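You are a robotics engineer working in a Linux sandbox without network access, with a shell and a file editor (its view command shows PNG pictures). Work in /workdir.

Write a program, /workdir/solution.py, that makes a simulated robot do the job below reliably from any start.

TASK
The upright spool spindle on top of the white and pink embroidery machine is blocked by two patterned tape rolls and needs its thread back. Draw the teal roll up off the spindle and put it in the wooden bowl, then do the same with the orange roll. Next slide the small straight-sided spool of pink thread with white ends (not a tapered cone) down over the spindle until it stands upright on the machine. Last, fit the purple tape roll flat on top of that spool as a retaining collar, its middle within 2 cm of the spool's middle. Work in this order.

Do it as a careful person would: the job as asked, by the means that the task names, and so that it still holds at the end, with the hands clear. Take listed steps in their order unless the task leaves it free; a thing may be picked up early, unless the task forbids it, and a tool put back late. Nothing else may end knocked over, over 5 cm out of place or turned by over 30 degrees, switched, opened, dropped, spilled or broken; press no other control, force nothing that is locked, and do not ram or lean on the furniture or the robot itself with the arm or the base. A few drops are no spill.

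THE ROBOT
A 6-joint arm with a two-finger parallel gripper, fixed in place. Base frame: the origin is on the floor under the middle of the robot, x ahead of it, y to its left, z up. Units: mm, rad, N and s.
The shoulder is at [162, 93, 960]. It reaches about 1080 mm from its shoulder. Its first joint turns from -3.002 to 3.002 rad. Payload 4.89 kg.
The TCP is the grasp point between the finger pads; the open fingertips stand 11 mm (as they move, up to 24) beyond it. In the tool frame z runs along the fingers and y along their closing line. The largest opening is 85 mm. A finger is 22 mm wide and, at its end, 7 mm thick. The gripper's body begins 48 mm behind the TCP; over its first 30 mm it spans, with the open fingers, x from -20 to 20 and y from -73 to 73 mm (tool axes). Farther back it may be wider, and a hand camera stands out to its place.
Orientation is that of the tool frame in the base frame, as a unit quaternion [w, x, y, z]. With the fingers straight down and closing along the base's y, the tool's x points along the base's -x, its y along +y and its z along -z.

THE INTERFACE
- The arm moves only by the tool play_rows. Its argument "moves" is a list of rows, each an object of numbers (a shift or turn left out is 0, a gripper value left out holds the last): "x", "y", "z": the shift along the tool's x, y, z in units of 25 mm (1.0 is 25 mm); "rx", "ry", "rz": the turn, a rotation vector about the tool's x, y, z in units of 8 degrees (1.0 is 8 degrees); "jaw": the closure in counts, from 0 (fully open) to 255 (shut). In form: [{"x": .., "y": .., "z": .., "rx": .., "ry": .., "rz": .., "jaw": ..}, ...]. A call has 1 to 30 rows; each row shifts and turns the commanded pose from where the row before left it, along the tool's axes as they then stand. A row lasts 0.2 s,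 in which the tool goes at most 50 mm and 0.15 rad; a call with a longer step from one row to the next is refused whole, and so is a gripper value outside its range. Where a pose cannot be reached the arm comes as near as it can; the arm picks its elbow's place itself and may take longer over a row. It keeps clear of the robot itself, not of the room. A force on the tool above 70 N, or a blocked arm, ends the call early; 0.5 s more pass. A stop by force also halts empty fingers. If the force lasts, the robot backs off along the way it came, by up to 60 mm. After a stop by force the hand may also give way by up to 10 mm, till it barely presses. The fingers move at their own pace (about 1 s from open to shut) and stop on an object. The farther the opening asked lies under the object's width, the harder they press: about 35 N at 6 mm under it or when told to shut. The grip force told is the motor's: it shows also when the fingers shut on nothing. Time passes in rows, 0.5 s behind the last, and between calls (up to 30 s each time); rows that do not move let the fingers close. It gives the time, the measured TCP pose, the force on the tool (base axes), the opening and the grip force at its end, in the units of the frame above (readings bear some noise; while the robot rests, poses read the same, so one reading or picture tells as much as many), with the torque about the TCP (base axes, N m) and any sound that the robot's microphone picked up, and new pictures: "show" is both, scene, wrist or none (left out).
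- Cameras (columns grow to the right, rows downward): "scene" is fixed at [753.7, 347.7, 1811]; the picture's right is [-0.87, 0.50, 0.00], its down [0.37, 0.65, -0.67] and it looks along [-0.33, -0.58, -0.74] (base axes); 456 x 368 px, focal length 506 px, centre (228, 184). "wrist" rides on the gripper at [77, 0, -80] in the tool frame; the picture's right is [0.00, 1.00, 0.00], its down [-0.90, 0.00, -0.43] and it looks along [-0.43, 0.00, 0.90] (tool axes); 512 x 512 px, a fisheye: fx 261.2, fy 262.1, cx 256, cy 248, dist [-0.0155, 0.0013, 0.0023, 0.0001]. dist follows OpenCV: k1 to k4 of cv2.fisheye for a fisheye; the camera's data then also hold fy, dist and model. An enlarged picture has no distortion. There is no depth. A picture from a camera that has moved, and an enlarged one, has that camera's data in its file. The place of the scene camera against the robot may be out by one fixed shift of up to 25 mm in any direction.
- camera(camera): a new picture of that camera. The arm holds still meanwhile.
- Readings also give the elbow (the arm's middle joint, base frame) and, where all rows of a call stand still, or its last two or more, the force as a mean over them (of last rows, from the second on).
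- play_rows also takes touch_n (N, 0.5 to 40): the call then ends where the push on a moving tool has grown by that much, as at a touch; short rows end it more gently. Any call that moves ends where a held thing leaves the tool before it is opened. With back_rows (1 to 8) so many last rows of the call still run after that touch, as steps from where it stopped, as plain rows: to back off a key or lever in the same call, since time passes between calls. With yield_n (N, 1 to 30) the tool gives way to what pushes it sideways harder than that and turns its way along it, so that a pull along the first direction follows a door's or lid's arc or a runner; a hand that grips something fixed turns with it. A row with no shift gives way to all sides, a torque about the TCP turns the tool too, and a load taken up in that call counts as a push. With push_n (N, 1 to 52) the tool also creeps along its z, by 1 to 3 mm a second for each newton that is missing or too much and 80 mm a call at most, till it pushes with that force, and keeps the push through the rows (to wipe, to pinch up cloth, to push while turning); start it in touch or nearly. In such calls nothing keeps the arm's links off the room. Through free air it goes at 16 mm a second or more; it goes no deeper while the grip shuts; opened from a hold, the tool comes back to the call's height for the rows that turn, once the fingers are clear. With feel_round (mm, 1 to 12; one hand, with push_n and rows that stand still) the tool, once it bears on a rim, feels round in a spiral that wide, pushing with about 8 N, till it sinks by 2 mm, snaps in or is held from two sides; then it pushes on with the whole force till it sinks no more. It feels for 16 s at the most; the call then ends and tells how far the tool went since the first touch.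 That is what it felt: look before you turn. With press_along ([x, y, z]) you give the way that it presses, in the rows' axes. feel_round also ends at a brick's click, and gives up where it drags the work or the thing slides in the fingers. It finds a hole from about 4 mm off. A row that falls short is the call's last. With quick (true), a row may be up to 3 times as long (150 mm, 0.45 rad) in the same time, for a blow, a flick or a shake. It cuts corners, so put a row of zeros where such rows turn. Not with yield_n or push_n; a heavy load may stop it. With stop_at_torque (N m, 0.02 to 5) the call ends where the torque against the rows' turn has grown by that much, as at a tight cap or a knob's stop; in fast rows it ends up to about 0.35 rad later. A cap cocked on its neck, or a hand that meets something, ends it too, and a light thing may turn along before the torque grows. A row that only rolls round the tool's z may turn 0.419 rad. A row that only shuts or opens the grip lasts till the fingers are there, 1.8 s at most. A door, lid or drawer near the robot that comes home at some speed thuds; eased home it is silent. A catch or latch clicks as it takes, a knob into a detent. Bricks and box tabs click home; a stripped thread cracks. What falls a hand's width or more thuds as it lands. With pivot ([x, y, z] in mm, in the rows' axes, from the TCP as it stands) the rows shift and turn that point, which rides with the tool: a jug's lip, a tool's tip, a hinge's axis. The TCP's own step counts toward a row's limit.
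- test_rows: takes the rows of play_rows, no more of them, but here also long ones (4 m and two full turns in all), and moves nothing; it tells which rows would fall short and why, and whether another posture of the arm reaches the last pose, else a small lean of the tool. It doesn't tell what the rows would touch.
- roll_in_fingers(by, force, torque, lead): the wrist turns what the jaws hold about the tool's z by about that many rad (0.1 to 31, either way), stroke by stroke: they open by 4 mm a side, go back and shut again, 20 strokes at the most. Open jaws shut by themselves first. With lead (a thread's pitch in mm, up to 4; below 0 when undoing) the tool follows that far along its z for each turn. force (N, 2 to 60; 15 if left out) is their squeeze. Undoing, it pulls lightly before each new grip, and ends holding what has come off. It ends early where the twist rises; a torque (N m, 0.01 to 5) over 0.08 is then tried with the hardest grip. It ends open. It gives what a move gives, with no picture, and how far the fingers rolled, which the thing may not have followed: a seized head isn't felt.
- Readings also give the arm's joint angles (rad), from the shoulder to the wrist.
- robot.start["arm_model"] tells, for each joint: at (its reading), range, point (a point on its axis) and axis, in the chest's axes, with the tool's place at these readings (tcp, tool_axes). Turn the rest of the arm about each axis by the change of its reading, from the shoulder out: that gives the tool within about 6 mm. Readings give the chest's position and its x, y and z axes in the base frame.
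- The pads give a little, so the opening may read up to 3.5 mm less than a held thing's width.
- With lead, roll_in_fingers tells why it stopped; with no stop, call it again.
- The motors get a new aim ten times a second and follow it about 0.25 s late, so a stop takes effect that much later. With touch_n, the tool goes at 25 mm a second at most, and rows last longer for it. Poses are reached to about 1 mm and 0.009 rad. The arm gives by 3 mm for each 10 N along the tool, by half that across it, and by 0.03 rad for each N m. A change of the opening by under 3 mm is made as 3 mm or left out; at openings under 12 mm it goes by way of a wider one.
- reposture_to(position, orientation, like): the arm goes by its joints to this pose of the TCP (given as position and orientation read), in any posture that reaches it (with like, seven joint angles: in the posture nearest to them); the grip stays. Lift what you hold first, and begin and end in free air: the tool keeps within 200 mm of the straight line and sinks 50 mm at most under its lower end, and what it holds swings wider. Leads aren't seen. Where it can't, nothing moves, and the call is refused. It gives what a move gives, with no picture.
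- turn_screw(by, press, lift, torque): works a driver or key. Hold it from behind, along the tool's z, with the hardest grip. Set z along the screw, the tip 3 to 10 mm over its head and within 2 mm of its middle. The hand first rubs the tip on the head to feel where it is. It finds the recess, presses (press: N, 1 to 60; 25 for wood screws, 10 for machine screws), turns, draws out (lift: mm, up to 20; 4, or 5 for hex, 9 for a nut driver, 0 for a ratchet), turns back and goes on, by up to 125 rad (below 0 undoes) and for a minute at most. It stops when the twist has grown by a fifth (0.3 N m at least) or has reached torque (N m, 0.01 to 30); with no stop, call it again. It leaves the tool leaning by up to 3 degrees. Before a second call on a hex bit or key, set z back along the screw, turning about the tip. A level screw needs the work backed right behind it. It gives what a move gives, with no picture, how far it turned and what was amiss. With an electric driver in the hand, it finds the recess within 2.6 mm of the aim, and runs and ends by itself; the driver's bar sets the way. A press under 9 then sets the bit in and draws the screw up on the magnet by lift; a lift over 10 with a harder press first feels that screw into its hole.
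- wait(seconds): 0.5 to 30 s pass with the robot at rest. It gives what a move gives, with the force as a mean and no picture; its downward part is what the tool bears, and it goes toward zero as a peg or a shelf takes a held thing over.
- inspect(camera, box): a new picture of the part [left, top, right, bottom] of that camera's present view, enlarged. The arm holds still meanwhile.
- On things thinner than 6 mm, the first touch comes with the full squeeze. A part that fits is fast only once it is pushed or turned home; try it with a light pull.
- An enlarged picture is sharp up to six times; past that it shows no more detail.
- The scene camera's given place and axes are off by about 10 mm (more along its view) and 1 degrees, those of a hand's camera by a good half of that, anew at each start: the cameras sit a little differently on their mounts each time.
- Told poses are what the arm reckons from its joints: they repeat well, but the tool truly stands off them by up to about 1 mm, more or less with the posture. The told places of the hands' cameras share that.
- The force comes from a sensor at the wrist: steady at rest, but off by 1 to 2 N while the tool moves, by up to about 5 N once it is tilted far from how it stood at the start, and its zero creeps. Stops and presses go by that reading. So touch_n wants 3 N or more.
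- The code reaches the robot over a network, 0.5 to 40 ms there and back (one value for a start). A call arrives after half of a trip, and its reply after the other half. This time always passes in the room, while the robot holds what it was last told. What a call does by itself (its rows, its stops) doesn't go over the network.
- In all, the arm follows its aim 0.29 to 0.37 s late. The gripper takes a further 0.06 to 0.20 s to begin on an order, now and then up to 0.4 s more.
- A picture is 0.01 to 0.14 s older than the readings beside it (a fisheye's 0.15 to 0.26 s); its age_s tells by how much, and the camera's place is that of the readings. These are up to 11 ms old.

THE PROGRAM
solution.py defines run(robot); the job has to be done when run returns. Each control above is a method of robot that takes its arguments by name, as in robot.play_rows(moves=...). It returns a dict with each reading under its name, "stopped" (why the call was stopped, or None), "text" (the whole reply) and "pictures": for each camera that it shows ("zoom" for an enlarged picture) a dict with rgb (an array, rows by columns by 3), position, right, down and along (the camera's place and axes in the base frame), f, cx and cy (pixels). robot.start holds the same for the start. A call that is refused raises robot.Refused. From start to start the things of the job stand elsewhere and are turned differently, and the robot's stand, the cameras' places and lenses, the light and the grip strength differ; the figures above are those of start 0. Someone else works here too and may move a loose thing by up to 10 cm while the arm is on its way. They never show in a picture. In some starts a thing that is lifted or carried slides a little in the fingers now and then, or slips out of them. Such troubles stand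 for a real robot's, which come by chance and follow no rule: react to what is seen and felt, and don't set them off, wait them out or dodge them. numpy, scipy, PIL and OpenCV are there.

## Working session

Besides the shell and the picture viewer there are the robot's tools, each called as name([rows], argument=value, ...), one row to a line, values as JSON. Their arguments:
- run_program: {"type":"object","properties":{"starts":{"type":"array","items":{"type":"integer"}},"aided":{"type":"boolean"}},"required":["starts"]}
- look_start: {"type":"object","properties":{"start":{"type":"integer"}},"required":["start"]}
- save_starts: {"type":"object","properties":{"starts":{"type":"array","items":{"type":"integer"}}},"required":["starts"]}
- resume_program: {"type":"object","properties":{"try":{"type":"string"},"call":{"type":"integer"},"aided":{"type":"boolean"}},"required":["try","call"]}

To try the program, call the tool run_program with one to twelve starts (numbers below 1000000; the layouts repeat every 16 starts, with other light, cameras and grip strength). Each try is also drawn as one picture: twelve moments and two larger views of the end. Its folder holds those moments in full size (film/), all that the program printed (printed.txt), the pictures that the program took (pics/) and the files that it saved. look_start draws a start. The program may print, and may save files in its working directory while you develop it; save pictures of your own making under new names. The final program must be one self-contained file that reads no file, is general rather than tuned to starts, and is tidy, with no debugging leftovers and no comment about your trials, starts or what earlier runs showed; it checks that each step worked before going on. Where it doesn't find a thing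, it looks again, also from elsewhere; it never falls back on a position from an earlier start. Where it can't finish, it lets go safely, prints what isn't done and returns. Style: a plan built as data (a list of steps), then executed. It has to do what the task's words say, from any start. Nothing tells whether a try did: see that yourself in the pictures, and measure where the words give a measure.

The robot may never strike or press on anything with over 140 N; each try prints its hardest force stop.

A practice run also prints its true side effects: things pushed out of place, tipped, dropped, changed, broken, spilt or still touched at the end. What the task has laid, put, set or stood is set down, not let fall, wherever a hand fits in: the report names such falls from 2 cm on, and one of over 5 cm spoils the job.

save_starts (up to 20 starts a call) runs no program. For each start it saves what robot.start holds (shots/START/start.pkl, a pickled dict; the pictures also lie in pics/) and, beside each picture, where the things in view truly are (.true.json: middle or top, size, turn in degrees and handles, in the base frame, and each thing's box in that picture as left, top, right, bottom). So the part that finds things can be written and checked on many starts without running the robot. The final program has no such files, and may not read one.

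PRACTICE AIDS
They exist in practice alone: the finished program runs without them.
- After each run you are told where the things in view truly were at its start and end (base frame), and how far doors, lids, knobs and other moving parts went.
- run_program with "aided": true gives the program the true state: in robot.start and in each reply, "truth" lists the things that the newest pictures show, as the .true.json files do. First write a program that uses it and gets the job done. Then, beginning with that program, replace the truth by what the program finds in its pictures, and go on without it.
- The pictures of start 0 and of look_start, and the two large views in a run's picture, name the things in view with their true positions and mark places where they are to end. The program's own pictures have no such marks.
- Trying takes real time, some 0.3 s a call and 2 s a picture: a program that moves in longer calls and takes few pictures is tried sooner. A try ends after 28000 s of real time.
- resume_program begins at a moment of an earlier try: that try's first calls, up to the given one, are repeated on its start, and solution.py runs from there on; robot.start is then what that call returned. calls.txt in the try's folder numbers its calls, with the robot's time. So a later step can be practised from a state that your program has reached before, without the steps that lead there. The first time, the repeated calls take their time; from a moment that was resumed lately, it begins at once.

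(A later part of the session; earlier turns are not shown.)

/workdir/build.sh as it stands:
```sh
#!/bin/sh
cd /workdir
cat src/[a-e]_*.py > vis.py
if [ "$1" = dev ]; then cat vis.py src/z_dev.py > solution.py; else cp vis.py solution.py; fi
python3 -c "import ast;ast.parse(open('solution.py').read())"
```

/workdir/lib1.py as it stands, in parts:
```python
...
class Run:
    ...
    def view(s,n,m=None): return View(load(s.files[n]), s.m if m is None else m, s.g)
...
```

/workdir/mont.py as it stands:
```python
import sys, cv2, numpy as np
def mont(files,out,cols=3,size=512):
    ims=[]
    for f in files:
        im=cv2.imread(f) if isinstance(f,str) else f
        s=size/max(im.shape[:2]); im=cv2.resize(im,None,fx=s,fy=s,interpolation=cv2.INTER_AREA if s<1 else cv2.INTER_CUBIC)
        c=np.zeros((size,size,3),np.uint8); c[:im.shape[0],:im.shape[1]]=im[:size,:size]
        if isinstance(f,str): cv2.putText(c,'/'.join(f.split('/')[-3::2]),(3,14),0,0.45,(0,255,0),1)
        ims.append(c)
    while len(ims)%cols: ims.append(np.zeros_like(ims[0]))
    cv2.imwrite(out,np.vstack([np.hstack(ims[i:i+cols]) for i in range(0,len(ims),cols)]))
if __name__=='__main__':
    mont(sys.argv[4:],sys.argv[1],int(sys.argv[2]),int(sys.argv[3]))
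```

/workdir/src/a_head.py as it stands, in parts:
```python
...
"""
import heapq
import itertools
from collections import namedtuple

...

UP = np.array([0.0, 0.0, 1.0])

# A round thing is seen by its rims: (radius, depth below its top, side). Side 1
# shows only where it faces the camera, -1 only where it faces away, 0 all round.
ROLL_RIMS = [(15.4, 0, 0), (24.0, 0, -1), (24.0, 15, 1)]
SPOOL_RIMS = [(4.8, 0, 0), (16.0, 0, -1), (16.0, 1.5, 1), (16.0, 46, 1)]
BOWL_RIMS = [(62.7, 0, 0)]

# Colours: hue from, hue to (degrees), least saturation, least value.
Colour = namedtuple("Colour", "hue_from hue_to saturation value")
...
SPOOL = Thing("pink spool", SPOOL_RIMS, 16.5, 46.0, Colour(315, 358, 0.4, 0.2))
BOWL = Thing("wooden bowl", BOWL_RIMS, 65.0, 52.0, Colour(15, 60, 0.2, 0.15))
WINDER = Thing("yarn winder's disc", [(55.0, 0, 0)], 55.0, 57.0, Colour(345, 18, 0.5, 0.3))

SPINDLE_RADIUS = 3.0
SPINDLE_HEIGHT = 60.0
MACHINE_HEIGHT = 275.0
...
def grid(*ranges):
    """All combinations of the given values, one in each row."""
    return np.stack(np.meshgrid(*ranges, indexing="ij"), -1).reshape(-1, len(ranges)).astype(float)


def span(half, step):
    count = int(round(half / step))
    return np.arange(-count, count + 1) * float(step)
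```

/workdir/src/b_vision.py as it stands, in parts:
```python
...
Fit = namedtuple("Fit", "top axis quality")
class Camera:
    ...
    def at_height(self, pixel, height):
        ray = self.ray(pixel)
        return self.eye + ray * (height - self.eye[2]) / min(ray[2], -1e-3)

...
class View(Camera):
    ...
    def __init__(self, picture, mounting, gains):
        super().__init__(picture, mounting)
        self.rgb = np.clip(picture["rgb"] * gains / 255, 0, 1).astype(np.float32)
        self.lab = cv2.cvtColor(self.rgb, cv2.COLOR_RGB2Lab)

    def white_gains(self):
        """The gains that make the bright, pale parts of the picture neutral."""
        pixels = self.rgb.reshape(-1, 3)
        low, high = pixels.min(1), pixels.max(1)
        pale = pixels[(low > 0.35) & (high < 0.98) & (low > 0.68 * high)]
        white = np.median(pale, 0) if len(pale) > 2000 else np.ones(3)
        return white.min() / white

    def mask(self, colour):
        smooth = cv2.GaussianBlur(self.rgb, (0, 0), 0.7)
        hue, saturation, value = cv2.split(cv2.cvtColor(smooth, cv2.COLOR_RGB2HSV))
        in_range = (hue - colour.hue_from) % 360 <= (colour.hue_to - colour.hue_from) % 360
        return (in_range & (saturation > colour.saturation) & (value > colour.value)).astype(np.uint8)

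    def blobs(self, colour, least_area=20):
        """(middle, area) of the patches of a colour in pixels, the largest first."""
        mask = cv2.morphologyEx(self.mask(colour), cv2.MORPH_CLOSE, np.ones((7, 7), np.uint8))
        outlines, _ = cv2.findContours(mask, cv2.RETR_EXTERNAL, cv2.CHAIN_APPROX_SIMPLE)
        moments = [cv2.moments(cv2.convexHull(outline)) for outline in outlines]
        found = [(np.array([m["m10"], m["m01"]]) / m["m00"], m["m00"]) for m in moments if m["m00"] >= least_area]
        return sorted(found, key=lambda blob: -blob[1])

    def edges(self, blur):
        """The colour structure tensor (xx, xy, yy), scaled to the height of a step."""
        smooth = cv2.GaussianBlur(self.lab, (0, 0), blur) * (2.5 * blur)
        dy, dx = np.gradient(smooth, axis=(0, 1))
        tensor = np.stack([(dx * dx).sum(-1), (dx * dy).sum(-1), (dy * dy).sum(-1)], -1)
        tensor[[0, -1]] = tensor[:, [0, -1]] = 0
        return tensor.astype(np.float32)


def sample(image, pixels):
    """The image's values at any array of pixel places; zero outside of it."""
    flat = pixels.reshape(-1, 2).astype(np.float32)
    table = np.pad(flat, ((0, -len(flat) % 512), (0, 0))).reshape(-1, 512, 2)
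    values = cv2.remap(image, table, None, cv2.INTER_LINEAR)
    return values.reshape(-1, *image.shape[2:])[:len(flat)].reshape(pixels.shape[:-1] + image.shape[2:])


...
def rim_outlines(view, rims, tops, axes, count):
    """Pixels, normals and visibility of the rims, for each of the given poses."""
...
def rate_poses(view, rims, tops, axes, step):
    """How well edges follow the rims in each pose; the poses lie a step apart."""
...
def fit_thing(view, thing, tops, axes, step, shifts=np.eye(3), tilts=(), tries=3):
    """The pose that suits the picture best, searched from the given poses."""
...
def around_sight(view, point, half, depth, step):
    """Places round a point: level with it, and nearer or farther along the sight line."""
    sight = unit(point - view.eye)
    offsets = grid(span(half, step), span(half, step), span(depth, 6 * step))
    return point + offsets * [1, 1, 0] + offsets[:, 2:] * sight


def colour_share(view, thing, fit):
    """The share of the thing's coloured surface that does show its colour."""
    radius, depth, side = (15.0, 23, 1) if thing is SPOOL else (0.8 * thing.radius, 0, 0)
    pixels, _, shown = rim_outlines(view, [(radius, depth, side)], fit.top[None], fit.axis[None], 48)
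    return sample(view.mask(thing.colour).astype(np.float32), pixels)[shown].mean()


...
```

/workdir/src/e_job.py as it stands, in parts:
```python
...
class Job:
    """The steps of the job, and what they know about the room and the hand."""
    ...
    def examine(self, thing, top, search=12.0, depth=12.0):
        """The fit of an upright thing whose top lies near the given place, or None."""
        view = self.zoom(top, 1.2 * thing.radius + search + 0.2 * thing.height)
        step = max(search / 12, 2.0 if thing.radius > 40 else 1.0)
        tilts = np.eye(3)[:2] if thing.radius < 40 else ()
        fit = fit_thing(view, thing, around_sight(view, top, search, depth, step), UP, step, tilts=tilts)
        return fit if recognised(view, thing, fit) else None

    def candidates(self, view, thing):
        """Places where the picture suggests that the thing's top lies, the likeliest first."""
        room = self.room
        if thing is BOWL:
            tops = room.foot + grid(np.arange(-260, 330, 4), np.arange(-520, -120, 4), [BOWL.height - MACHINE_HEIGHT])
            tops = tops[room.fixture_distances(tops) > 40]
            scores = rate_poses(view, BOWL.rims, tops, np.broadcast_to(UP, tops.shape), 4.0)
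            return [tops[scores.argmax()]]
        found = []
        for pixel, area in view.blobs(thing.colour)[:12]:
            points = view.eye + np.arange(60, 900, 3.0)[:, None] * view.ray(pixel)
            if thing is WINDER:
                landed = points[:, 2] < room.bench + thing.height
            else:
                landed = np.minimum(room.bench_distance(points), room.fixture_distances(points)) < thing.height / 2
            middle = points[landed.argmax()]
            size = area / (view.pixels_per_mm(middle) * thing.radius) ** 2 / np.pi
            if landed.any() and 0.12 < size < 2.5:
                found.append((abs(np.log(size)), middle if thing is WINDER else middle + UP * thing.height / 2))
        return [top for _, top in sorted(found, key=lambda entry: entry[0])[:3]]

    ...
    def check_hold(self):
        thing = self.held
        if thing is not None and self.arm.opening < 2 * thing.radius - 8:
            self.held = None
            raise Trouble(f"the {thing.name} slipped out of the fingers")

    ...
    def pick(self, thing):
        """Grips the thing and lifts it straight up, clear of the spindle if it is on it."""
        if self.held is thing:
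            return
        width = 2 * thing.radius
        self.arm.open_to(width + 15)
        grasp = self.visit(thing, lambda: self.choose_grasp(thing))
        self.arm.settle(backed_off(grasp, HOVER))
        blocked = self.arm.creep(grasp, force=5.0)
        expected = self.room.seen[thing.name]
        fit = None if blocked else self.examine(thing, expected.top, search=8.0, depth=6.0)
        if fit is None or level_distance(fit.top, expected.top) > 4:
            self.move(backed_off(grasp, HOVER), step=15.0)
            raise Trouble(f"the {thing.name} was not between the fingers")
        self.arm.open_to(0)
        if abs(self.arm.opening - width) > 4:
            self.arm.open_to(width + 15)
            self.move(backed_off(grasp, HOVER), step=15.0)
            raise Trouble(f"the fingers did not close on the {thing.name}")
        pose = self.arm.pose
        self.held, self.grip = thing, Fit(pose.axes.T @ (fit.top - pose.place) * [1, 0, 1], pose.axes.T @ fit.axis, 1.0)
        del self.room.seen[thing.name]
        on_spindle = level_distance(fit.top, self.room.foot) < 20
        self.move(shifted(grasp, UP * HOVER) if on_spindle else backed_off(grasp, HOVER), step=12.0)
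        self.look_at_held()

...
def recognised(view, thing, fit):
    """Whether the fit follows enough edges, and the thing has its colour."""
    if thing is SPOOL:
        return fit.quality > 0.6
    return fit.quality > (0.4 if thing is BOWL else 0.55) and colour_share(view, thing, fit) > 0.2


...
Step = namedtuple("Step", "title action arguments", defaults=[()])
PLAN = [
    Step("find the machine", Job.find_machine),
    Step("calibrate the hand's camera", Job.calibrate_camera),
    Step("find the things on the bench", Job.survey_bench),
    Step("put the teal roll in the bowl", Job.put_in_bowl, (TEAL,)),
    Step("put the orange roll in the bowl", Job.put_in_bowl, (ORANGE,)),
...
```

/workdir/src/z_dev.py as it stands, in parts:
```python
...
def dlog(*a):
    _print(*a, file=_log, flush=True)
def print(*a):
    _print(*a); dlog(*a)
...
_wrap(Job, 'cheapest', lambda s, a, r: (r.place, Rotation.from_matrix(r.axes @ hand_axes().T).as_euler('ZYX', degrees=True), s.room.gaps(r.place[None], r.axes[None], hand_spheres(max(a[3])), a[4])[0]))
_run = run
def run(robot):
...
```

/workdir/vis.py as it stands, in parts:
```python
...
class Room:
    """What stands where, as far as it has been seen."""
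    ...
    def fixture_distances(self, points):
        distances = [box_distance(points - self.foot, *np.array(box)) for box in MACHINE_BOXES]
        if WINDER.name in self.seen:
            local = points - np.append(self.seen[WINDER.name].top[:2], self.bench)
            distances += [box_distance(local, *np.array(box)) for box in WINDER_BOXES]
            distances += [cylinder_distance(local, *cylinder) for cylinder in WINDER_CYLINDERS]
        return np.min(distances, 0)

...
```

```bash
cd /workdir && cat > t.py <<'EOF'
from lib1 import *
from mont import mont
r=Run('006_start1')
mont([r.files[n]+'.png' for n in (38,49,52,55,58,61,65,85,144)],'m.png',3,512)
EOF
python3 t.py
```

```text
(no output)
```

View /workdir/m.png

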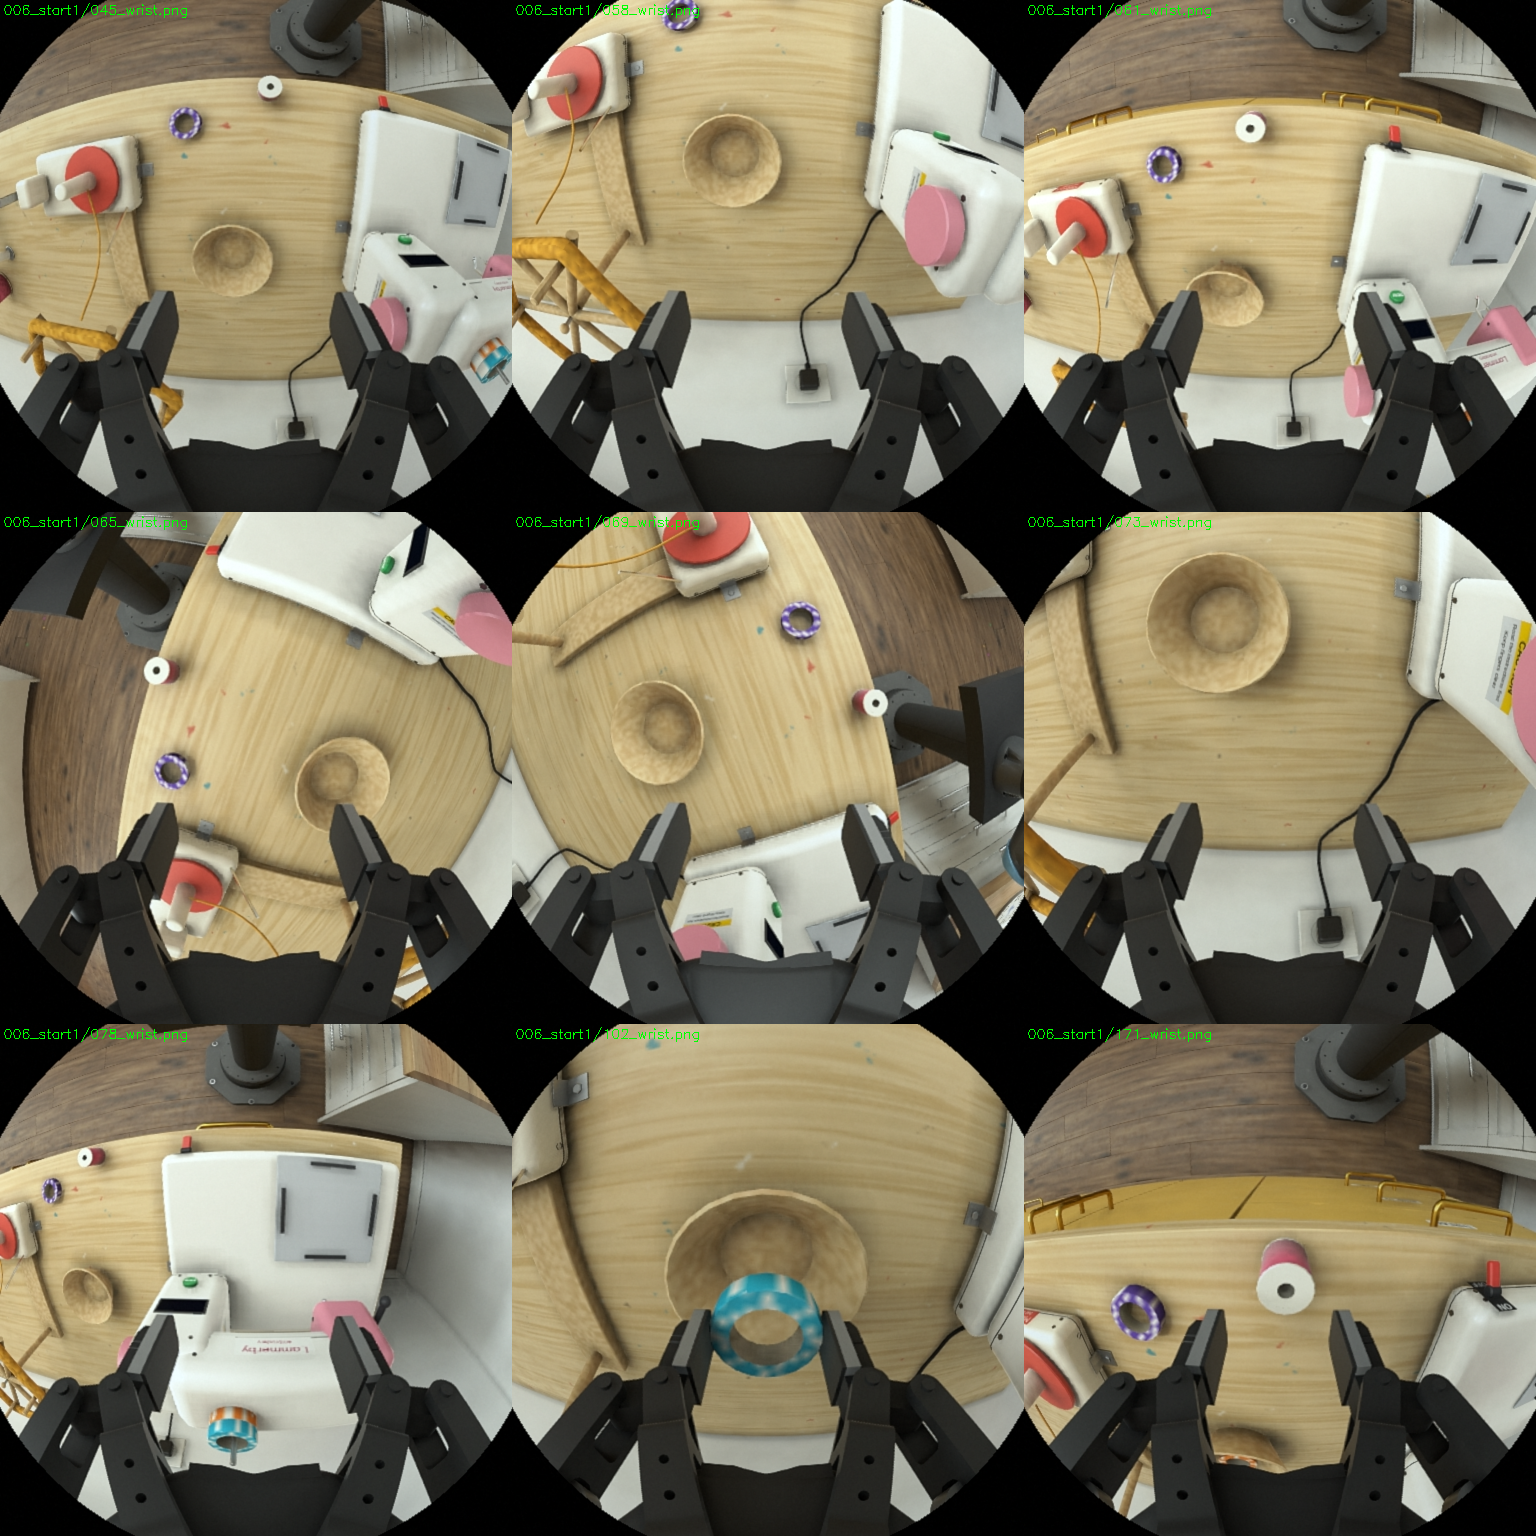

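```bash
cd /workdir && python3 - <<'EOF'
import re
def sub(f,a,b,n=1):
    s=open(f).read(); assert a in s,(f,a); open(f,'w').write(s.replace(a,b) if n==0 else s.replace(a,b,n))
h='src/a_head.py'
sub(h,"ROLL_RIMS = [(15.4, 0, 0), (24.0, 0, -1), (24.0, 15, 1)]","ROLL_RIMS = [(15.8, 0, 0), (24.4, 0, -1), (24.7, 14.6, 1)]")
sub(h,"SPOOL_RIMS = [(4.8, 0, 0), (16.0, 0, -1), (16.0, 1.5, 1), (16.0, 46, 1)]","SPOOL_RIMS = [(4.9, 0, 0), (16.1, 0, -1), (16.1, 1.9, 1), (15.7, 44.1, 1), (16.1, 46, 1)]")
sub(h,"BOWL_RIMS = [(62.7, 0, 0)]","BOWL_RIMS = [(61.3, 0, 0), (64.0, 0, 0)]")
sub(h,"SPINDLE_HEIGHT = 60.0","SPINDLE_HEIGHT = 55.0")
sub(h,'\nSPINDLE_RADIUS','WHITE = Colour(0, 359.9, -0.18, 0.55)\n\nSPINDLE_RADIUS')
sub(h,"# Colours: hue from, hue to (degrees), least saturation, least value.","# Colours: hue from, hue to (degrees), least saturation (below 0: the most), least value.")
v='src/b_vision.py'
sub(v,"return (in_range & (saturation > colour.saturation) & (value > colour.value)).astype(np.uint8)",
 "saturated = np.sign(colour.saturation) * saturation > colour.saturation\n        return (in_range & saturated & (value > colour.value)).astype(np.uint8)")
j='src/e_job.py'
sub(j,"for pixel, area in view.blobs(thing.colour)[:12]:","for pixel, area in view.blobs(thing.colour)[:12] + (view.blobs(WHITE)[:20] if thing is SPOOL else []):")
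sub(j,"self.arm.opening < 2 * thing.radius - 8","self.arm.opening < 1.5 * thing.radius")
sub(j,"if abs(self.arm.opening - width) > 4:","if not 0.8 * width < self.arm.opening < width + 4:")
sub('src/z_dev.py',"_run = run","""_cal = calibrate
def calibrate(*a):
    r = _cal(*a); _J['m'] = r[0]; return r
_J = {}
_cc = Job.calibrate_camera
def _cc2(s):
    _cc(s); dlog('MOUNT', *['%.5f' % v for v in list(s.mounting) + list(s.gains)])
PLAN[1] = Step(PLAN[1].title, _cc2)
_run = run""")
EOF
./build.sh dev; cat > t.py <<'EOF'
from lib1 import *
r=Run('006_start1')
class R: 
    start=dict(orientation=[0,0,1,0],position=[0,0,0]); 
job=Job(R); job.room=Room(np.array([730.6,-6.8,1154.7])); job.room.seen[WINDER.name]=Fit(np.array([580,-548,937.]),UP,1)
for n in (38,49,52,55,58,61,65,85,144,212,219,238,254):
    v=r.view(n); room=job.room
    tops = room.foot + grid(np.arange(-260, 330, 4), np.arange(-520, -120, 4), [BOWL.height - MACHINE_HEIGHT]); tops = tops[room.fixture_distances(tops) > 40]
    out=[]
    for rims in ([(62.7,0,0)],[(61.3,0,0),(64,0,0)],[(60.5,0,0),(64.5,0,0)],[(61.3,0,0),(64,0,0),(34,47,0)]):
        s=rate_poses(v,rims,tops,np.broadcast_to(UP,tops.shape),4.0); near=np.linalg.norm(tops[:,:2]-[726,-324],axis=1)<15
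        out.append((round(float(s[near].max()),2),round(float(s[~near].max()),2)))
    print(n,out,[c.round() for c in job.candidates(v,SPOOL)])
EOF
python3 t.py
```

```text
38 [(0.57, 0.31), (0.53, 0.31), (0.49, 0.3), (0.45, 0.28)] [array([ 459., -269.,  925.]), array([  845., -1016.,   925.]), array([ 511., -395.,  924.])]
49 [(0.62, 0.36), (0.59, 0.35), (0.55, 0.34), (0.52, 0.26)] [array([ 745., -420., 1204.]), array([ 514., -394.,  925.]), array([ 767., -397., 1200.])]
52 [(0.5, 0.34), (0.48, 0.32), (0.46, 0.32), (0.42, 0.26)] [array([ 466., -272.,  925.]), array([ 508., -392.,  925.]), array([429., 131., 922.])]
55 [(0.44, 0.32), (0.41, 0.31), (0.37, 0.31), (0.41, 0.24)] [array([ 453., -270.,  925.]), array([ 512., -390.,  926.]), array([461., -73., 974.])]
58 [(0.6, 0.35), (0.56, 0.34), (0.51, 0.33), (0.47, 0.25)] [array([ 456., -267.,  925.]), array([ 803., -191.,  925.]), array([ 513., -395.,  924.])]
61 [(0.65, 0.31), (0.61, 0.31), (0.56, 0.31), (0.54, 0.25)] [array([ 871., -364., 1173.]), array([ 808., -368., 1116.]), array([1073.,   25., 1104.])]
65 [(0.59, 0.29), (0.56, 0.28), (0.53, 0.27), (0.48, 0.24)] [array([ 461., -287.,  925.]), array([ 804., -369., 1119.]), array([ 510., -389.,  925.])]
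85 [(0.38, 0.42), (0.36, 0.41), (0.32, 0.41), (0.28, 0.32)] [array([ 618., -457.,  972.]), array([ 760., -322.,  924.])]
144 [(0.1, 0.4), (0.09, 0.38), (0.07, 0.37), (0.14, 0.29)] [array([ 475., -269.,  925.]), array([ 500., -401.,  924.]), array([ 710., -460., 1025.])]
212 [(0.17, 0.34), (0.15, 0.32), (0.13, 0.31), (0.12, 0.24)] [array([ 590., -469.,  977.]), array([ 503., -405.,  923.]), array([ 572., -516., 1054.])]
219 [(0.14, 0.38), (0.14, 0.36), (0.13, 0.36), (0.09, 0.29)] [array([ 504., -405.,  923.]), array([ 572., -465.,  977.]), array([ 504., -501.,  973.])]
238 [(0.15, 0.38), (0.14, 0.37), (0.16, 0.36), (0.1, 0.3)] [array([ 504., -404.,  923.]), array([ 572., -464.,  977.]), array([ 504., -503.,  971.])]
254 [(0.2, 0.38), (0.19, 0.37), (0.19, 0.37), (0.13, 0.31)] [array([ 503., -403.,  925.]), array([ 575., -466.,  976.]), array([ 551., -528., 1052.])]
```

```bash
cd /workdir && python3 - <<'EOF'
def sub(f,a,b,n=1):
    s=open(f).read(); assert a in s,(f,a); open(f,'w').write(s.replace(a,b) if n==0 else s.replace(a,b,n))
v='src/b_vision.py'
sub(v,'''        tensor[[0, -1]] = tensor[:, [0, -1]] = 0
''','''        tensor[[0, -1]] = tensor[:, [0, -1]] = 0
        if self.only is not None:
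            size = 2 * int(2 * blur) + 1
            tensor *= cv2.erode(self.only, np.ones((size, size), np.uint8))[..., None]
''')
sub(v,'''        self.lab = cv2.cvtColor(self.rgb, cv2.COLOR_RGB2Lab)
''','''        self.lab = cv2.cvtColor(self.rgb, cv2.COLOR_RGB2Lab)
        self.only = None

    def within(self, colour):
        """This view with only those edges that lie inside parts of that colour."""
        view = copy.copy(self)
        view.only = cv2.medianBlur(self.mask(colour), 5)
        return view
''')
sub('src/a_head.py','import heapq\nimport itertools\n','import copy\nimport heapq\n')
EOF
./build.sh dev; cat > t.py <<'EOF'
from lib1 import *
from mont import mont
r=Run('006_start1')
class R: 
    start=dict(orientation=[0,0,1,0],position=[0,0,0]); 
job=Job(R); job.room=Room(np.array([730.6,-6.8,1154.7])); job.room.seen[WINDER.name]=Fit(np.array([580,-548,937.]),UP,1)
ims=[]
for n in (38,49,52,55,58,61,65,85,119,144,212,219,238,254):
    v=r.view(n).within(BOWL.colour); room=job.room
    tops = room.foot + grid(np.arange(-260, 330, 4), np.arange(-520, -120, 4), [BOWL.height - MACHINE_HEIGHT]); tops = tops[room.fixture_distances(tops) > 40]
    out=[]
    for rims in ([(62.7,0,0)],[(61.3,0,0)],[(61.3,0,0),(64,0,0)],[(61.3,0,0),(64,0,0),(34,47,0)]):
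        s=rate_poses(v,rims,tops,np.broadcast_to(UP,tops.shape),4.0); near=np.linalg.norm(tops[:,:2]-[726,-324],axis=1)<15
        out.append((round(float(s[near].max()),2),round(float(s[~near].max()),2)))
    print(n,out)
for n in (42,87,121,146,214,221,240,256):
    v=r.view(n).within(BOWL.colour)
    top=v.at_height([256,256],931.7)
    for rims in ([(62.7,0,0)],[(61.3,0,0),(64,0,0)]):
        f=fit_thing(v,BOWL._replace(rims=rims),around_sight(v,top,30,0,2),UP,2,shifts=np.eye(3)[:2]); print(n,f.top,round(f.quality,2),end=' | ')
    print()
    ims.append((v.rgb[...,::-1]*255*(0.4+0.6*v.only[...,None])).astype(np.uint8))
mont(ims,'m.png',4,350)
EOF
python3 t.py
```

```text
38 [(0.57, 0.3), (0.57, 0.3), (0.53, 0.31), (0.45, 0.28)]
49 [(0.62, 0.29), (0.63, 0.34), (0.59, 0.29), (0.52, 0.26)]
52 [(0.5, 0.29), (0.49, 0.3), (0.48, 0.28), (0.41, 0.23)]
55 [(0.5, 0.29), (0.49, 0.28), (0.47, 0.28), (0.45, 0.25)]
58 [(0.6, 0.26), (0.58, 0.28), (0.56, 0.25), (0.47, 0.25)]
61 [(0.65, 0.29), (0.64, 0.27), (0.61, 0.27), (0.54, 0.25)]
65 [(0.59, 0.29), (0.57, 0.29), (0.56, 0.28), (0.48, 0.23)]
85 [(0.37, 0.22), (0.37, 0.27), (0.34, 0.22), (0.28, 0.21)]
119 [(0.42, 0.24), (0.42, 0.25), (0.38, 0.23), (0.32, 0.22)]
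144 [(0.14, 0.29), (0.13, 0.27), (0.13, 0.26), (0.16, 0.2)]
212 [(0.15, 0.26), (0.13, 0.26), (0.12, 0.25), (0.09, 0.18)]
219 [(0.11, 0.24), (0.09, 0.23), (0.08, 0.24), (0.09, 0.19)]
238 [(0.09, 0.24), (0.09, 0.24), (0.08, 0.24), (0.08, 0.2)]
254 [(0.1, 0.22), (0.13, 0.22), (0.12, 0.21), (0.08, 0.2)]
42 [ 727.   -324.08  931.7 ] 0.8 | 42 [ 725.31 -323.96  931.7 ] 0.64 | 
87 [ 724.18 -324.01  931.7 ] 0.54 | 87 [ 725.64 -324.44  931.7 ] 0.48 | 
121 [ 727.28 -323.76  931.7 ] 0.61 | 121 [ 725.93 -324.1   931.7 ] 0.54 | 
146 [ 726.3  -318.82  931.7 ] 0.21 | 146 [ 726.2  -318.54  931.7 ] 0.18 | 
214 [ 819.88 -438.1   931.7 ] 0.22 | 214 [ 819.4  -437.32  931.7 ] 0.21 | 
221 [1039.62 -292.35  931.7 ] 0.0 | 221 [1039.62 -292.35  931.7 ] 0.0 | 
240 [1017.86 -294.94  931.7 ] 0.0 | 240 [1017.86 -294.94  931.7 ] 0.0 | 
256 [1039.84 -286.53  931.7 ] 0.0 | 256 [1039.84 -286.53  931.7 ] 0.0 | 
```

```bash
cd /workdir && python3 - <<'EOF'
def sub(f,a,b,n=1):
    s=open(f).read(); assert a in s,(f,a); open(f,'w').write(s.replace(a,b) if n==0 else s.replace(a,b,n))
j='src/e_job.py'
sub(j,'''        step = max(search / 12, 2.0 if thing.radius > 40 else 1.0)
        tilts = np.eye(3)[:2] if thing.radius < 40 else ()
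        fit = fit_thing(view, thing, around_sight(view, top, search, depth, step), UP, step, tilts=tilts)
''','''        if thing in (BOWL, WINDER):
            tops = np.append(top[:2], self.room.bench + thing.height) + grid(span(search, 2), span(search, 2), [0])
            fit = fit_thing(view.within(BOWL.colour) if thing is BOWL else view, thing, tops, UP, 2.0, shifts=LEVEL)
        else:
            step = max(search / 12, 1.0)
            fit = fit_thing(view, thing, around_sight(view, top, search, depth, step), UP, step, tilts=LEVEL)
''')
sub(j,'''            scores = rate_poses(view, BOWL.rims, tops, np.broadcast_to(UP, tops.shape), 4.0)
            return [tops[scores.argmax()]]
''','''            scores = rate_poses(view.within(BOWL.colour), BOWL.rims, tops, np.broadcast_to(UP, tops.shape), 4.0)
            return [tops[scores.argmax()]] if scores.max() > 0.27 else []
''')
sub(j,"if landed.any() and 0.12 < size < 2.5:","if landed.any() and 0.12 < size < 2.5 and middle[2] < room.foot[2] + 100:")
sub(j,'''    if thing is SPOOL:
        return fit.quality > 0.6
    return fit.quality > (0.4 if thing is BOWL else 0.55) and colour_share(view, thing, fit) > 0.2''','''    if thing is BOWL:
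        return fit.quality > 0.35
    return fit.quality > 0.55 and colour_share(view, thing, fit) > 0.2''')
sub('src/b_vision.py','''    radius, depth, side = (15.0, 23, 1) if thing is SPOOL else (0.8 * thing.radius, 0, 0)
    pixels, _, shown = rim_outlines(view, [(radius, depth, side)], fit.top[None], fit.axis[None], 48)
    return sample(view.mask(thing.colour).astype(np.float32), pixels)[shown].mean()''','''    pixels = rim_outlines(view, [(0.8 * thing.radius, 0, 0)], fit.top[None], fit.axis[None], 48)[0]
    return sample(view.mask(PALE if thing is SPOOL else thing.colour).astype(np.float32), pixels).mean()''')
sub('src/b_vision.py',"The share of the thing's coloured surface that does show its colour.","The share of the thing's top face that has the right colour.")
sub('src/a_head.py','\n\nSPINDLE_RADIUS','\nPALE = Colour(0, 359.9, -0.25, 0.2)\n\nSPINDLE_RADIUS')
sub('src/a_head.py','UP = np.array([0.0, 0.0, 1.0])\n','UP = np.array([0.0, 0.0, 1.0])\nLEVEL = np.eye(3)[:2]\n')
EOF
./build.sh dev; grep -n "WHITE\|PALE" src/a_head.py
cat > show.sh <<'EOF'
#!/bin/sh
cut -c1-${2:-200} /workdir/runs/$1/dev.txt | grep -v "^      #[0-9]* play_rows [0-9]* \[.*\] [0-9.]* \[[^]]*\]$" | grep -v "camera 0 None" | sed 's/array(//g; s/\])/]/g; s/  */ /g; s/the force on the tool changed by as much as was asked.*/TOUCH/; s/ ([0-9.]*s)$//' | tr -d "'"
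EOF
chmod +x show.sh
```

```text
34:WHITE = Colour(0, 359.9, -0.18, 0.55)
35:PALE = Colour(0, 359.9, -0.25, 0.2)
```

run_program(starts=[0,2,3,4,8,15], aided=true)

```text
start 0: the program ran to its end; ended at 287 s after 228 calls; force stops 0; side effects: none; picture: runs/007_start0/film.png
truly, at the start (base frame, mm): washi tape middle [630.0, -10.0, 1177.0], turned 90.0 degrees; bead bowl middle [619.0, -410.0, 906.0], turned -71.0 degrees; washi tape middle [630.0, -10.0, 1162.0], turned 90.0 degrees; embroidery thread spool middle [398.0, -276.0, 903.0], turned 3.0 degrees; embroidery machine spool pin top [630.0, -8.0, 1155.0], turned -90.0 degrees; washi tape middle [436.0, -351.0, 887.0], turned 118.0 degrees; embroidery machine handwheel middle [620.0, -140.0, 1090.0], turned to 0.0 degrees (shut 0.0, open 360.0); embroidery machine sew button middle [556.0, -78.0, 990.0], slid to -0.0 (shut 0.0, open 4.0)
truly, at the end (base frame, mm): washi tape middle [620.0, -410.0, 892.0], turned 45.0 degrees; bead bowl middle [620.0, -410.0, 906.0], turned -71.0 degrees; washi tape middle [620.0, -411.0, 907.0], turned 45.0 degrees; embroidery thread spool middle [630.0, -7.0, 1178.0], turned 3.0 degrees; embroidery machine spool pin top [630.0, -8.0, 1155.0], turned -90.0 degrees; washi tape middle [630.0, -7.0, 1208.0], turned 120.0 degrees; embroidery machine handwheel middle [620.0, -140.0, 1090.0], turned to 0.0 degrees (shut 0.0, open 360.0); embroidery machine sew button middle [556.0, -78.0, 990.0], slid to -0.0 (shut 0.0, open 4.0); embroidery machine power switch middle [365.0, -93.0, 903.0], turned to -25.0 degrees (shut -25.0, open 25.0); embroidery machine foot lever middle [575.0, 170.0, 1057.0], turned to 0.0 degrees (shut 0.0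, open 50.0); embroidery machine hoop carriage middle [465.0, 122.0, 938.0], slid to 0.0 (shut -2.0, open 170.0)
truly, parts that move: embroidery machine handwheel turns from 0 (shut) to 360 (open) degrees: 0 at the start, 0 to 0 on the way, 0 at the end; embroidery machine sew button slides from 0 (shut) to 4 (open) mm: -0 at the start, -0 to -0 on the way, -0 at the end; embroidery machine foot lever turns from 0 (shut) to 50 (open) degrees: 0 at the start, 0 to 0 on the way, 0 at the end; embroidery machine hoop carriage slides from -2 (shut) to 170 (open) mm: 0 at the start, 0 to 0 on the way, 0 at the end; embroidery machine power switch turns from -25 (shut) to 25 (open) degrees: -25 at the start, -25 to -25 on the way, -25 at the end; yarn winder swift turns from 0 (shut) to 360 (open) degrees: -0 at the start, -0 to -0 on the way, -0 at the end; yarn winder spindle turns from 0 (shut) to 360 (open) degrees: 0 at the start, 0 to 0 on the way, 0 at the end; embroidery machine needle bar slides from -1 (shut) to 21 (open) mm: -0 at the start, -0 to -0 on the way, -0 at the end
find the machine
calibrate the hand's camera
  camera shift [ 2.3 -5.5 -2.7], largest misfit 0.23
find the things on the bench
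put the teal roll in the bowl
put the orange roll in the bowl
measure the bare spindle
  spindle [ 629.7   -7.4 1154. ] score 0.58
slide the pink spool onto the spindle
  pink spool: 0.9 off the spindle's axis, -0.0 high, tilted by 0.3
fit the purple roll on top of the spool
  purple roll: 0.7 off the spindle's axis, 0.4 high, tilted by 0.7
take the hand away
all done

start 2: the program ran to its end; ended at 262 s after 197 calls; force stops 0; side effects: none; picture: runs/007_start2/film.png
truly, at the start (base frame, mm): washi tape middle [630.0, 40.0, 1177.0], turned 90.0 degrees; bead bowl middle [511.0, -157.0, 906.0], turned 138.0 degrees; washi tape middle [630.0, 40.0, 1162.0], turned 90.0 degrees; embroidery thread spool middle [379.0, -159.0, 903.0], turned 84.0 degrees; embroidery machine spool pin top [630.0, 42.0, 1155.0], turned -90.0 degrees; washi tape middle [456.0, -301.0, 887.0], turned -132.0 degrees; embroidery machine foot lever middle [575.0, 220.0, 1057.0], turned to 0.0 degrees (shut 0.0, open 50.0)
truly, at the end (base frame, mm): washi tape middle [511.0, -158.0, 892.0], turned 105.0 degrees; bead bowl middle [511.0, -157.0, 906.0], turned 138.0 degrees; washi tape middle [510.0, -158.0, 907.0], turned 105.0 degrees; embroidery thread spool middle [631.0, 42.0, 1178.0], turned 84.0 degrees; embroidery machine spool pin top [630.0, 42.0, 1155.0], turned -90.0 degrees; washi tape middle [631.0, 42.0, 1208.0], turned -119.0 degrees; embroidery machine handwheel middle [620.0, -90.0, 1090.0], turned to 0.0 degrees (shut 0.0, open 360.0); embroidery machine sew button middle [556.0, -28.0, 990.0], slid to -0.0 (shut 0.0, open 4.0); embroidery machine power switch middle [365.0, -43.0, 903.0], turned to -25.0 degrees (shut -25.0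, open 25.0); embroidery machine foot lever middle [575.0, 220.0, 1057.0], turned to 0.0 degrees (shut 0.0, open 50.0); embroidery machine hoop carriage middle [465.0, 172.0, 938.0], slid to 0.0 (shut -2.0, open 170.0); thread spool middle [844.0, -52.0, 1453.0], turned -85.0 degrees
truly, parts that move: embroidery machine foot lever turns from 0 (shut) to 50 (open) degrees: 0 at the start, 0 to 0 on the way, 0 at the end; embroidery machine handwheel turns from 0 (shut) to 360 (open) degrees: 0 at the start, 0 to 0 on the way, 0 at the end; embroidery machine sew button slides from 0 (shut) to 4 (open) mm: -0 at the start, -0 to -0 on the way, -0 at the end; embroidery machine hoop carriage slides from -2 (shut) to 170 (open) mm: 0 at the start, 0 to 0 on the way, 0 at the end; yarn winder swift turns from 0 (shut) to 360 (open) degrees: -0 at the start, -0 to -0 on the way, -0 at the end; yarn winder spindle turns from 0 (shut) to 360 (open) degrees: 0 at the start, 0 to 0 on the way, 0 at the end; embroidery machine power switch turns from -25 (shut) to 25 (open) degrees: -25 at the start, -25 to -25 on the way, -25 at the end; embroidery machine presser foot slides from 0 (shut) to 18 (open) mm: -0 at the start, -0 to -0 on the way, -0 at the end
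find the machine
calibrate the hand's camera
  camera shift [-0.3  5.4 -0.2], largest misfit 0.13
find the things on the bench
put the teal roll in the bowl
put the orange roll in the bowl
measure the bare spindle
  spindle [ 630.4   41.7 1154.4] score 0.57
slide the pink spool onto the spindle
  pink spool: 0.2 off the spindle's axis, 0.5 high, tilted by 0.1
fit the purple roll on top of the spool
  purple roll: 0.9 off the spindle's axis, 0.5 high, tilted by 0.3
take the hand away
all done

start 3: the program ran to its end; ended at 314 s after 256 calls; force stops 0; side effects: none; picture: runs/007_start3/film.png
truly, at the start (base frame, mm): washi tape middle [630.0, 90.0, 1177.0], turned 90.0 degrees; bead bowl middle [755.0, -317.0, 906.0], turned -94.0 degrees; washi tape middle [630.0, 90.0, 1162.0], turned 90.0 degrees; embroidery thread spool middle [387.0, -192.0, 903.0], turned 73.0 degrees; embroidery machine spool pin top [630.0, 92.0, 1155.0], turned -90.0 degrees; washi tape middle [389.0, -291.0, 887.0], turned -22.0 degrees; embroidery machine handwheel middle [620.0, -40.0, 1090.0], turned to 0.0 degrees (shut 0.0, open 360.0)
truly, at the end (base frame, mm): washi tape middle [755.0, -323.0, 892.0], turned 0.0 degrees; bead bowl middle [755.0, -317.0, 906.0], turned -94.0 degrees; washi tape middle [752.0, -321.0, 907.0], turned -10.0 degrees; embroidery thread spool middle [630.0, 93.0, 1178.0], turned 112.0 degrees; embroidery machine spool pin top [630.0, 92.0, 1155.0], turned -90.0 degrees; washi tape middle [630.0, 93.0, 1208.0], turned -21.0 degrees; embroidery machine handwheel middle [620.0, -40.0, 1090.0], turned to 0.0 degrees (shut 0.0, open 360.0); embroidery machine sew button middle [556.0, 22.0, 990.0], slid to -0.0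 (shut 0.0, open 4.0); embroidery machine power switch middle [365.0, 7.0, 903.0], turned to -25.0 degrees (shut -25.0, open 25.0); embroidery machine foot lever middle [574.0, 270.0, 1057.0], turned to 0.0 degrees (shut 0.0, open 50.0); embroidery machine hoop carriage middle [465.0, 222.0, 938.0], slid to 0.0 (shut -2.0, open 170.0); thread spool middle [844.0, -2.0, 1453.0], turned -85.0 degrees
truly, parts that move: embroidery machine handwheel turns from 0 (shut) to 360 (open) degrees: 0 at the start, 0 to 0 on the way, 0 at the end; embroidery machine sew button slides from 0 (shut) to 4 (open) mm: -0 at the start, -0 to -0 on the way, -0 at the end; embroidery machine foot lever turns from 0 (shut) to 50 (open) degrees: 0 at the start, 0 to 0 on the way, 0 at the end; embroidery machine hoop carriage slides from -2 (shut) to 170 (open) mm: 0 at the start, 0 to 0 on the way, 0 at the end; yarn winder swift turns from 0 (shut) to 360 (open) degrees: -0 at the start, -0 to -0 on the way, -0 at the end; yarn winder spindle turns from 0 (shut) to 360 (open) degrees: 0 at the start, 0 to 0 on the way, 0 at the end; embroidery machine power switch turns from -25 (shut) to 25 (open) degrees: -25 at the start, -25 to -25 on the way, -25 at the end; embroidery machine presser foot slides from 0 (shut) to 18 (open) mm: -0 at the start, -0 to -0 on the way, -0 at the end
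find the machine
calibrate the hand's camera
  camera shift [ 4.8 -1.  -1.3], largest misfit 0.14
find the things on the bench
put the teal roll in the bowl
put the orange roll in the bowl
measure the bare spindle
  spindle [ 629.4   92.6 1154.9] score 0.52
slide the pink spool onto the spindle
  cannot see how the pink spool sits in the fingers
  the pink spool slipped out of the fingers
  pink spool: 0.9 off the spindle's axis, 0.3 high, tilted by 0.2
fit the purple roll on top of the spool
  purple roll: 0.5 off the spindle's axis, 0.4 high, tilted by 0.3
take the hand away
all done

start 4: the program ran to its end; ended at 302 s after 236 calls; force stops 0; side effects: none; picture: runs/007_start4/film.png
truly, at the start (base frame, mm): washi tape middle [730.0, 90.0, 1177.0], turned 90.0 degrees; bead bowl middle [648.0, -92.0, 906.0], turned 173.0 degrees; washi tape middle [730.0, 90.0, 1162.0], turned 90.0 degrees; embroidery thread spool middle [509.0, -121.0, 903.0], turned -128.0 degrees; embroidery machine spool pin top [730.0, 92.0, 1155.0], turned -90.0 degrees; washi tape middle [470.0, -310.0, 887.0], turned -126.0 degrees
truly, at the end (base frame, mm): washi tape middle [648.0, -92.0, 892.0], turned 135.0 degrees; bead bowl middle [648.0, -92.0, 906.0], turned 173.0 degrees; washi tape middle [649.0, -92.0, 907.0], turned 112.0 degrees; embroidery thread spool middle [730.0, 93.0, 1178.0], turned 178.0 degrees; embroidery machine spool pin top [730.0, 92.0, 1155.0], turned -90.0 degrees; washi tape middle [730.0, 92.0, 1208.0], turned -120.0 degrees; embroidery machine handwheel middle [720.0, -40.0, 1090.0], turned to 0.0 degrees (shut 0.0, open 360.0); embroidery machine sew button middle [656.0, 22.0, 990.0], slid to -0.0 (shut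 0.0, open 4.0); embroidery machine power switch middle [465.0, 7.0, 903.0], turned to -25.0 degrees (shut -25.0, open 25.0); embroidery machine foot lever middle [674.0, 270.0, 1057.0], turned to 0.0 degrees (shut 0.0, open 50.0); embroidery machine hoop carriage middle [565.0, 222.0, 938.0], slid to 0.0 (shut -2.0, open 170.0); thread spool middle [944.0, -2.0, 1453.0], turned -85.0 degrees
truly, parts that move: embroidery machine handwheel turns from 0 (shut) to 360 (open) degrees: 0 at the start, 0 to 0 on the way, 0 at the end; embroidery machine foot lever turns from 0 (shut) to 50 (open) degrees: 0 at the start, 0 to 0 on the way, 0 at the end; embroidery machine sew button slides from 0 (shut) to 4 (open) mm: -0 at the start, -0 to -0 on the way, -0 at the end; embroidery machine hoop carriage slides from -2 (shut) to 170 (open) mm: 0 at the start, 0 to 0 on the way, 0 at the end; yarn winder swift turns from 0 (shut) to 360 (open) degrees: -0 at the start, -0 to -0 on the way, -0 at the end; yarn winder spindle turns from 0 (shut) to 360 (open) degrees: 0 at the start, 0 to 0 on the way, 0 at the end; embroidery machine power switch turns from -25 (shut) to 25 (open) degrees: -25 at the start, -25 to -25 on the way, -25 at the end; embroidery machine needle bar slides from -1 (shut) to 21 (open) mm: -0 at the start, -0 to -0 on the way, -0 at the end
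find the machine
calibrate the hand's camera
  camera shift [-3.2  1.5  2.5], largest misfit 0.17
find the things on the bench
put the teal roll in the bowl
put the orange roll in the bowl
measure the bare spindle
  spindle [ 729.4   91.1 1154.4] score 0.51
slide the pink spool onto the spindle
  the pink spool was not between the fingers
  the pink spool is not where it was
  pink spool: 0.4 off the spindle's axis, 0.3 high, tilted by 0.1
fit the purple roll on top of the spool
  purple roll: 0.2 off the spindle's axis, 0.2 high, tilted by 0.3
take the hand away
all done

start 8: the program ran to its end; ended at 16 s after 18 calls; force stops 0; side effects: none; picture: runs/007_start8/film.png
truly, at the start (base frame, mm): washi tape middle [730.0, -10.0, 1177.0], turned 90.0 degrees; bead bowl middle [790.0, -407.0, 906.0], turned 167.0 degrees; washi tape middle [730.0, -10.0, 1162.0], turned 90.0 degrees; embroidery thread spool middle [482.0, -240.0, 903.0], turned 144.0 degrees; embroidery machine spool pin top [730.0, -8.0, 1155.0], turned -90.0 degrees; washi tape middle [534.0, -348.0, 887.0], turned 101.0 degrees
truly, at the end (base frame, mm): washi tape middle [730.0, -10.0, 1177.0], turned 90.0 degrees; bead bowl middle [790.0, -407.0, 906.0], turned 167.0 degrees; washi tape middle [730.0, -10.0, 1162.0], turned 90.0 degrees; embroidery thread spool middle [482.0, -240.0, 903.0], turned 144.0 degrees; embroidery machine spool pin top [730.0, -8.0, 1155.0], turned -90.0 degrees; washi tape middle [534.0, -348.0, 887.0], turned 101.0 degrees; embroidery machine handwheel middle [720.0, -140.0, 1090.0], turned to 0.0 degrees (shut 0.0, open 360.0); embroidery machine foot lever middle [675.0, 170.0, 1057.0], turned to 0.0 degrees (shut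 0.0, open 50.0); thread spool middle [943.0, -32.0, 1453.0], turned -93.0 degrees; thread spool middle [950.0, 29.0, 1453.0], turned -91.0 degrees; thread spool middle [949.0, 96.0, 1453.0], turned -92.0 degrees; thread spool middle [944.0, -102.0, 1453.0], turned -85.0 degrees; thread spool middle [946.0, 167.0, 1453.0], turned -85.0 degrees; thread spool middle [950.0, -169.0, 1453.0], turned -90.0 degrees; embroidery machine hoop carriage middle [565.0, 122.0, 938.0], slid to 0.0 (shut -2.0, open 170.0); thread spool middle [948.0, -236.0, 1453.0], turned -89.0 degrees
truly, parts that move: embroidery machine handwheel turns from 0 (shut) to 360 (open) degrees: 0 at the start, 0 to 0 on the way, 0 at the end; embroidery machine foot lever turns from 0 (shut) to 50 (open) degrees: 0 at the start, 0 to 0 on the way, 0 at the end; embroidery machine sew button slides from 0 (shut) to 4 (open) mm: -0 at the start, -0 to -0 on the way, -0 at the end; embroidery machine hoop carriage slides from -2 (shut) to 170 (open) mm: 0 at the start, 0 to 0 on the way, 0 at the end
find the machine
calibrate the hand's camera
  lost sight of the teal roll
  lost sight of the teal roll
  lost sight of the teal roll
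NOT DONE: calibrate the hand's camera; find the things on the bench; put the teal roll in the bowl; put the orange roll in the bowl; measure the bare spindle; slide the pink spool onto the spindle; fit the purple roll on top of the spool; take the hand away

start 15: the program ran to its end; ended at 472 s after 396 calls; force stops 0; side effects: washi s5 is still touched; picture: runs/007_start15/film.png
truly, at the start (base frame, mm): washi tape middle [680.0, 40.0, 1177.0], turned 90.0 degrees; bead bowl middle [905.0, -302.0, 906.0], turned 175.0 degrees; washi tape middle [680.0, 40.0, 1162.0], turned 90.0 degrees; embroidery thread spool middle [462.0, -145.0, 903.0], turned 12.0 degrees; embroidery machine spool pin top [680.0, 42.0, 1155.0], turned -90.0 degrees; washi tape middle [493.0, -375.0, 887.0], turned 87.0 degrees
truly, at the end (base frame, mm): washi tape middle [903.0, -265.0, 970.0], turned 180.0 degrees; bead bowl middle [905.0, -302.0, 906.0], turned 175.0 degrees; washi tape middle [680.0, 40.0, 1162.0], turned 90.0 degrees; embroidery thread spool middle [462.0, -145.0, 903.0], turned 12.0 degrees; embroidery machine spool pin top [680.0, 42.0, 1155.0], turned -90.0 degrees; washi tape middle [493.0, -375.0, 887.0], turned 87.0 degrees; embroidery machine plug middle [1038.0, -148.0, 1040.0], turned -90.0 degrees; embroidery machine cord middle [921.0, -99.0, 904.0]; yarn winder swift middle [800.0, -478.0, 1096.0], turned to -0.0 degrees (shut 0.0, open 360.0); yarn skein middle [800.0, -478.0, 1105.0], turned -90.0 degrees; embroidery machine handwheel middle [670.0, -90.0, 1090.0], turned to 0.0 degrees (shut 0.0, open 360.0); embroidery machine sew button middle [606.0, -28.0, 990.0], slid to -0.0 (shut 0.0, open 4.0); yarn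 winder spindle middle [530.0, -498.0, 950.0], turned to 0.0 degrees (shut 0.0, open 360.0)
truly, parts that move: embroidery machine handwheel turns from 0 (shut) to 360 (open) degrees: 0 at the start, 0 to 0 on the way, 0 at the end; embroidery machine sew button slides from 0 (shut) to 4 (open) mm: -0 at the start, -0 to -0 on the way, -0 at the end; embroidery machine foot lever turns from 0 (shut) to 50 (open) degrees: 0 at the start, 0 to 0 on the way, 0 at the end; embroidery machine hoop carriage slides from -2 (shut) to 170 (open) mm: 0 at the start, 0 to 0 on the way, 0 at the end; embroidery machine power switch turns from -25 (shut) to 25 (open) degrees: -25 at the start, -25 to -25 on the way, -25 at the end; yarn winder swift turns from 0 (shut) to 360 (open) degrees: -0 at the start, -0 to -0 on the way, -0 at the end; yarn winder spindle turns from 0 (shut) to 360 (open) degrees: 0 at the start, 0 to 0 on the way, 0 at the end; embroidery machine presser foot slides from 0 (shut) to 18 (open) mm: -0 at the start, -0 to -0 on the way, -0 at the end
find the machine
calibrate the hand's camera
  camera shift [ 0.1  4.5 -2.7], largest misfit 0.07
find the things on the bench
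put the teal roll in the bowl
  the wooden bowl is not where it was
  the wooden bowl is not where it was
  the wooden bowl is not where it was
  the wooden bowl is not where it was
  the wooden bowl is not where it was
  cannot get a steady view of the wooden bowl
  the wooden bowl is not where it was
  the wooden bowl is not where it was
  the wooden bowl is not where it was
  the wooden bowl is not where it was
  the wooden bowl is not where it was
  cannot get a steady view of the wooden bowl
  the wooden bowl is not where it was
  the wooden bowl is not where it was
  the wooden bowl is not where it was
  the wooden bowl is not where it was
  the wooden bowl is not where it was
  cannot get a steady view of the wooden bowl
NOT DONE: put the teal roll in the bowl; put the orange roll in the bowl; measure the bare spindle; slide the pink spool onto the spindle; fit the purple roll on top of the spool; take the hand away
```

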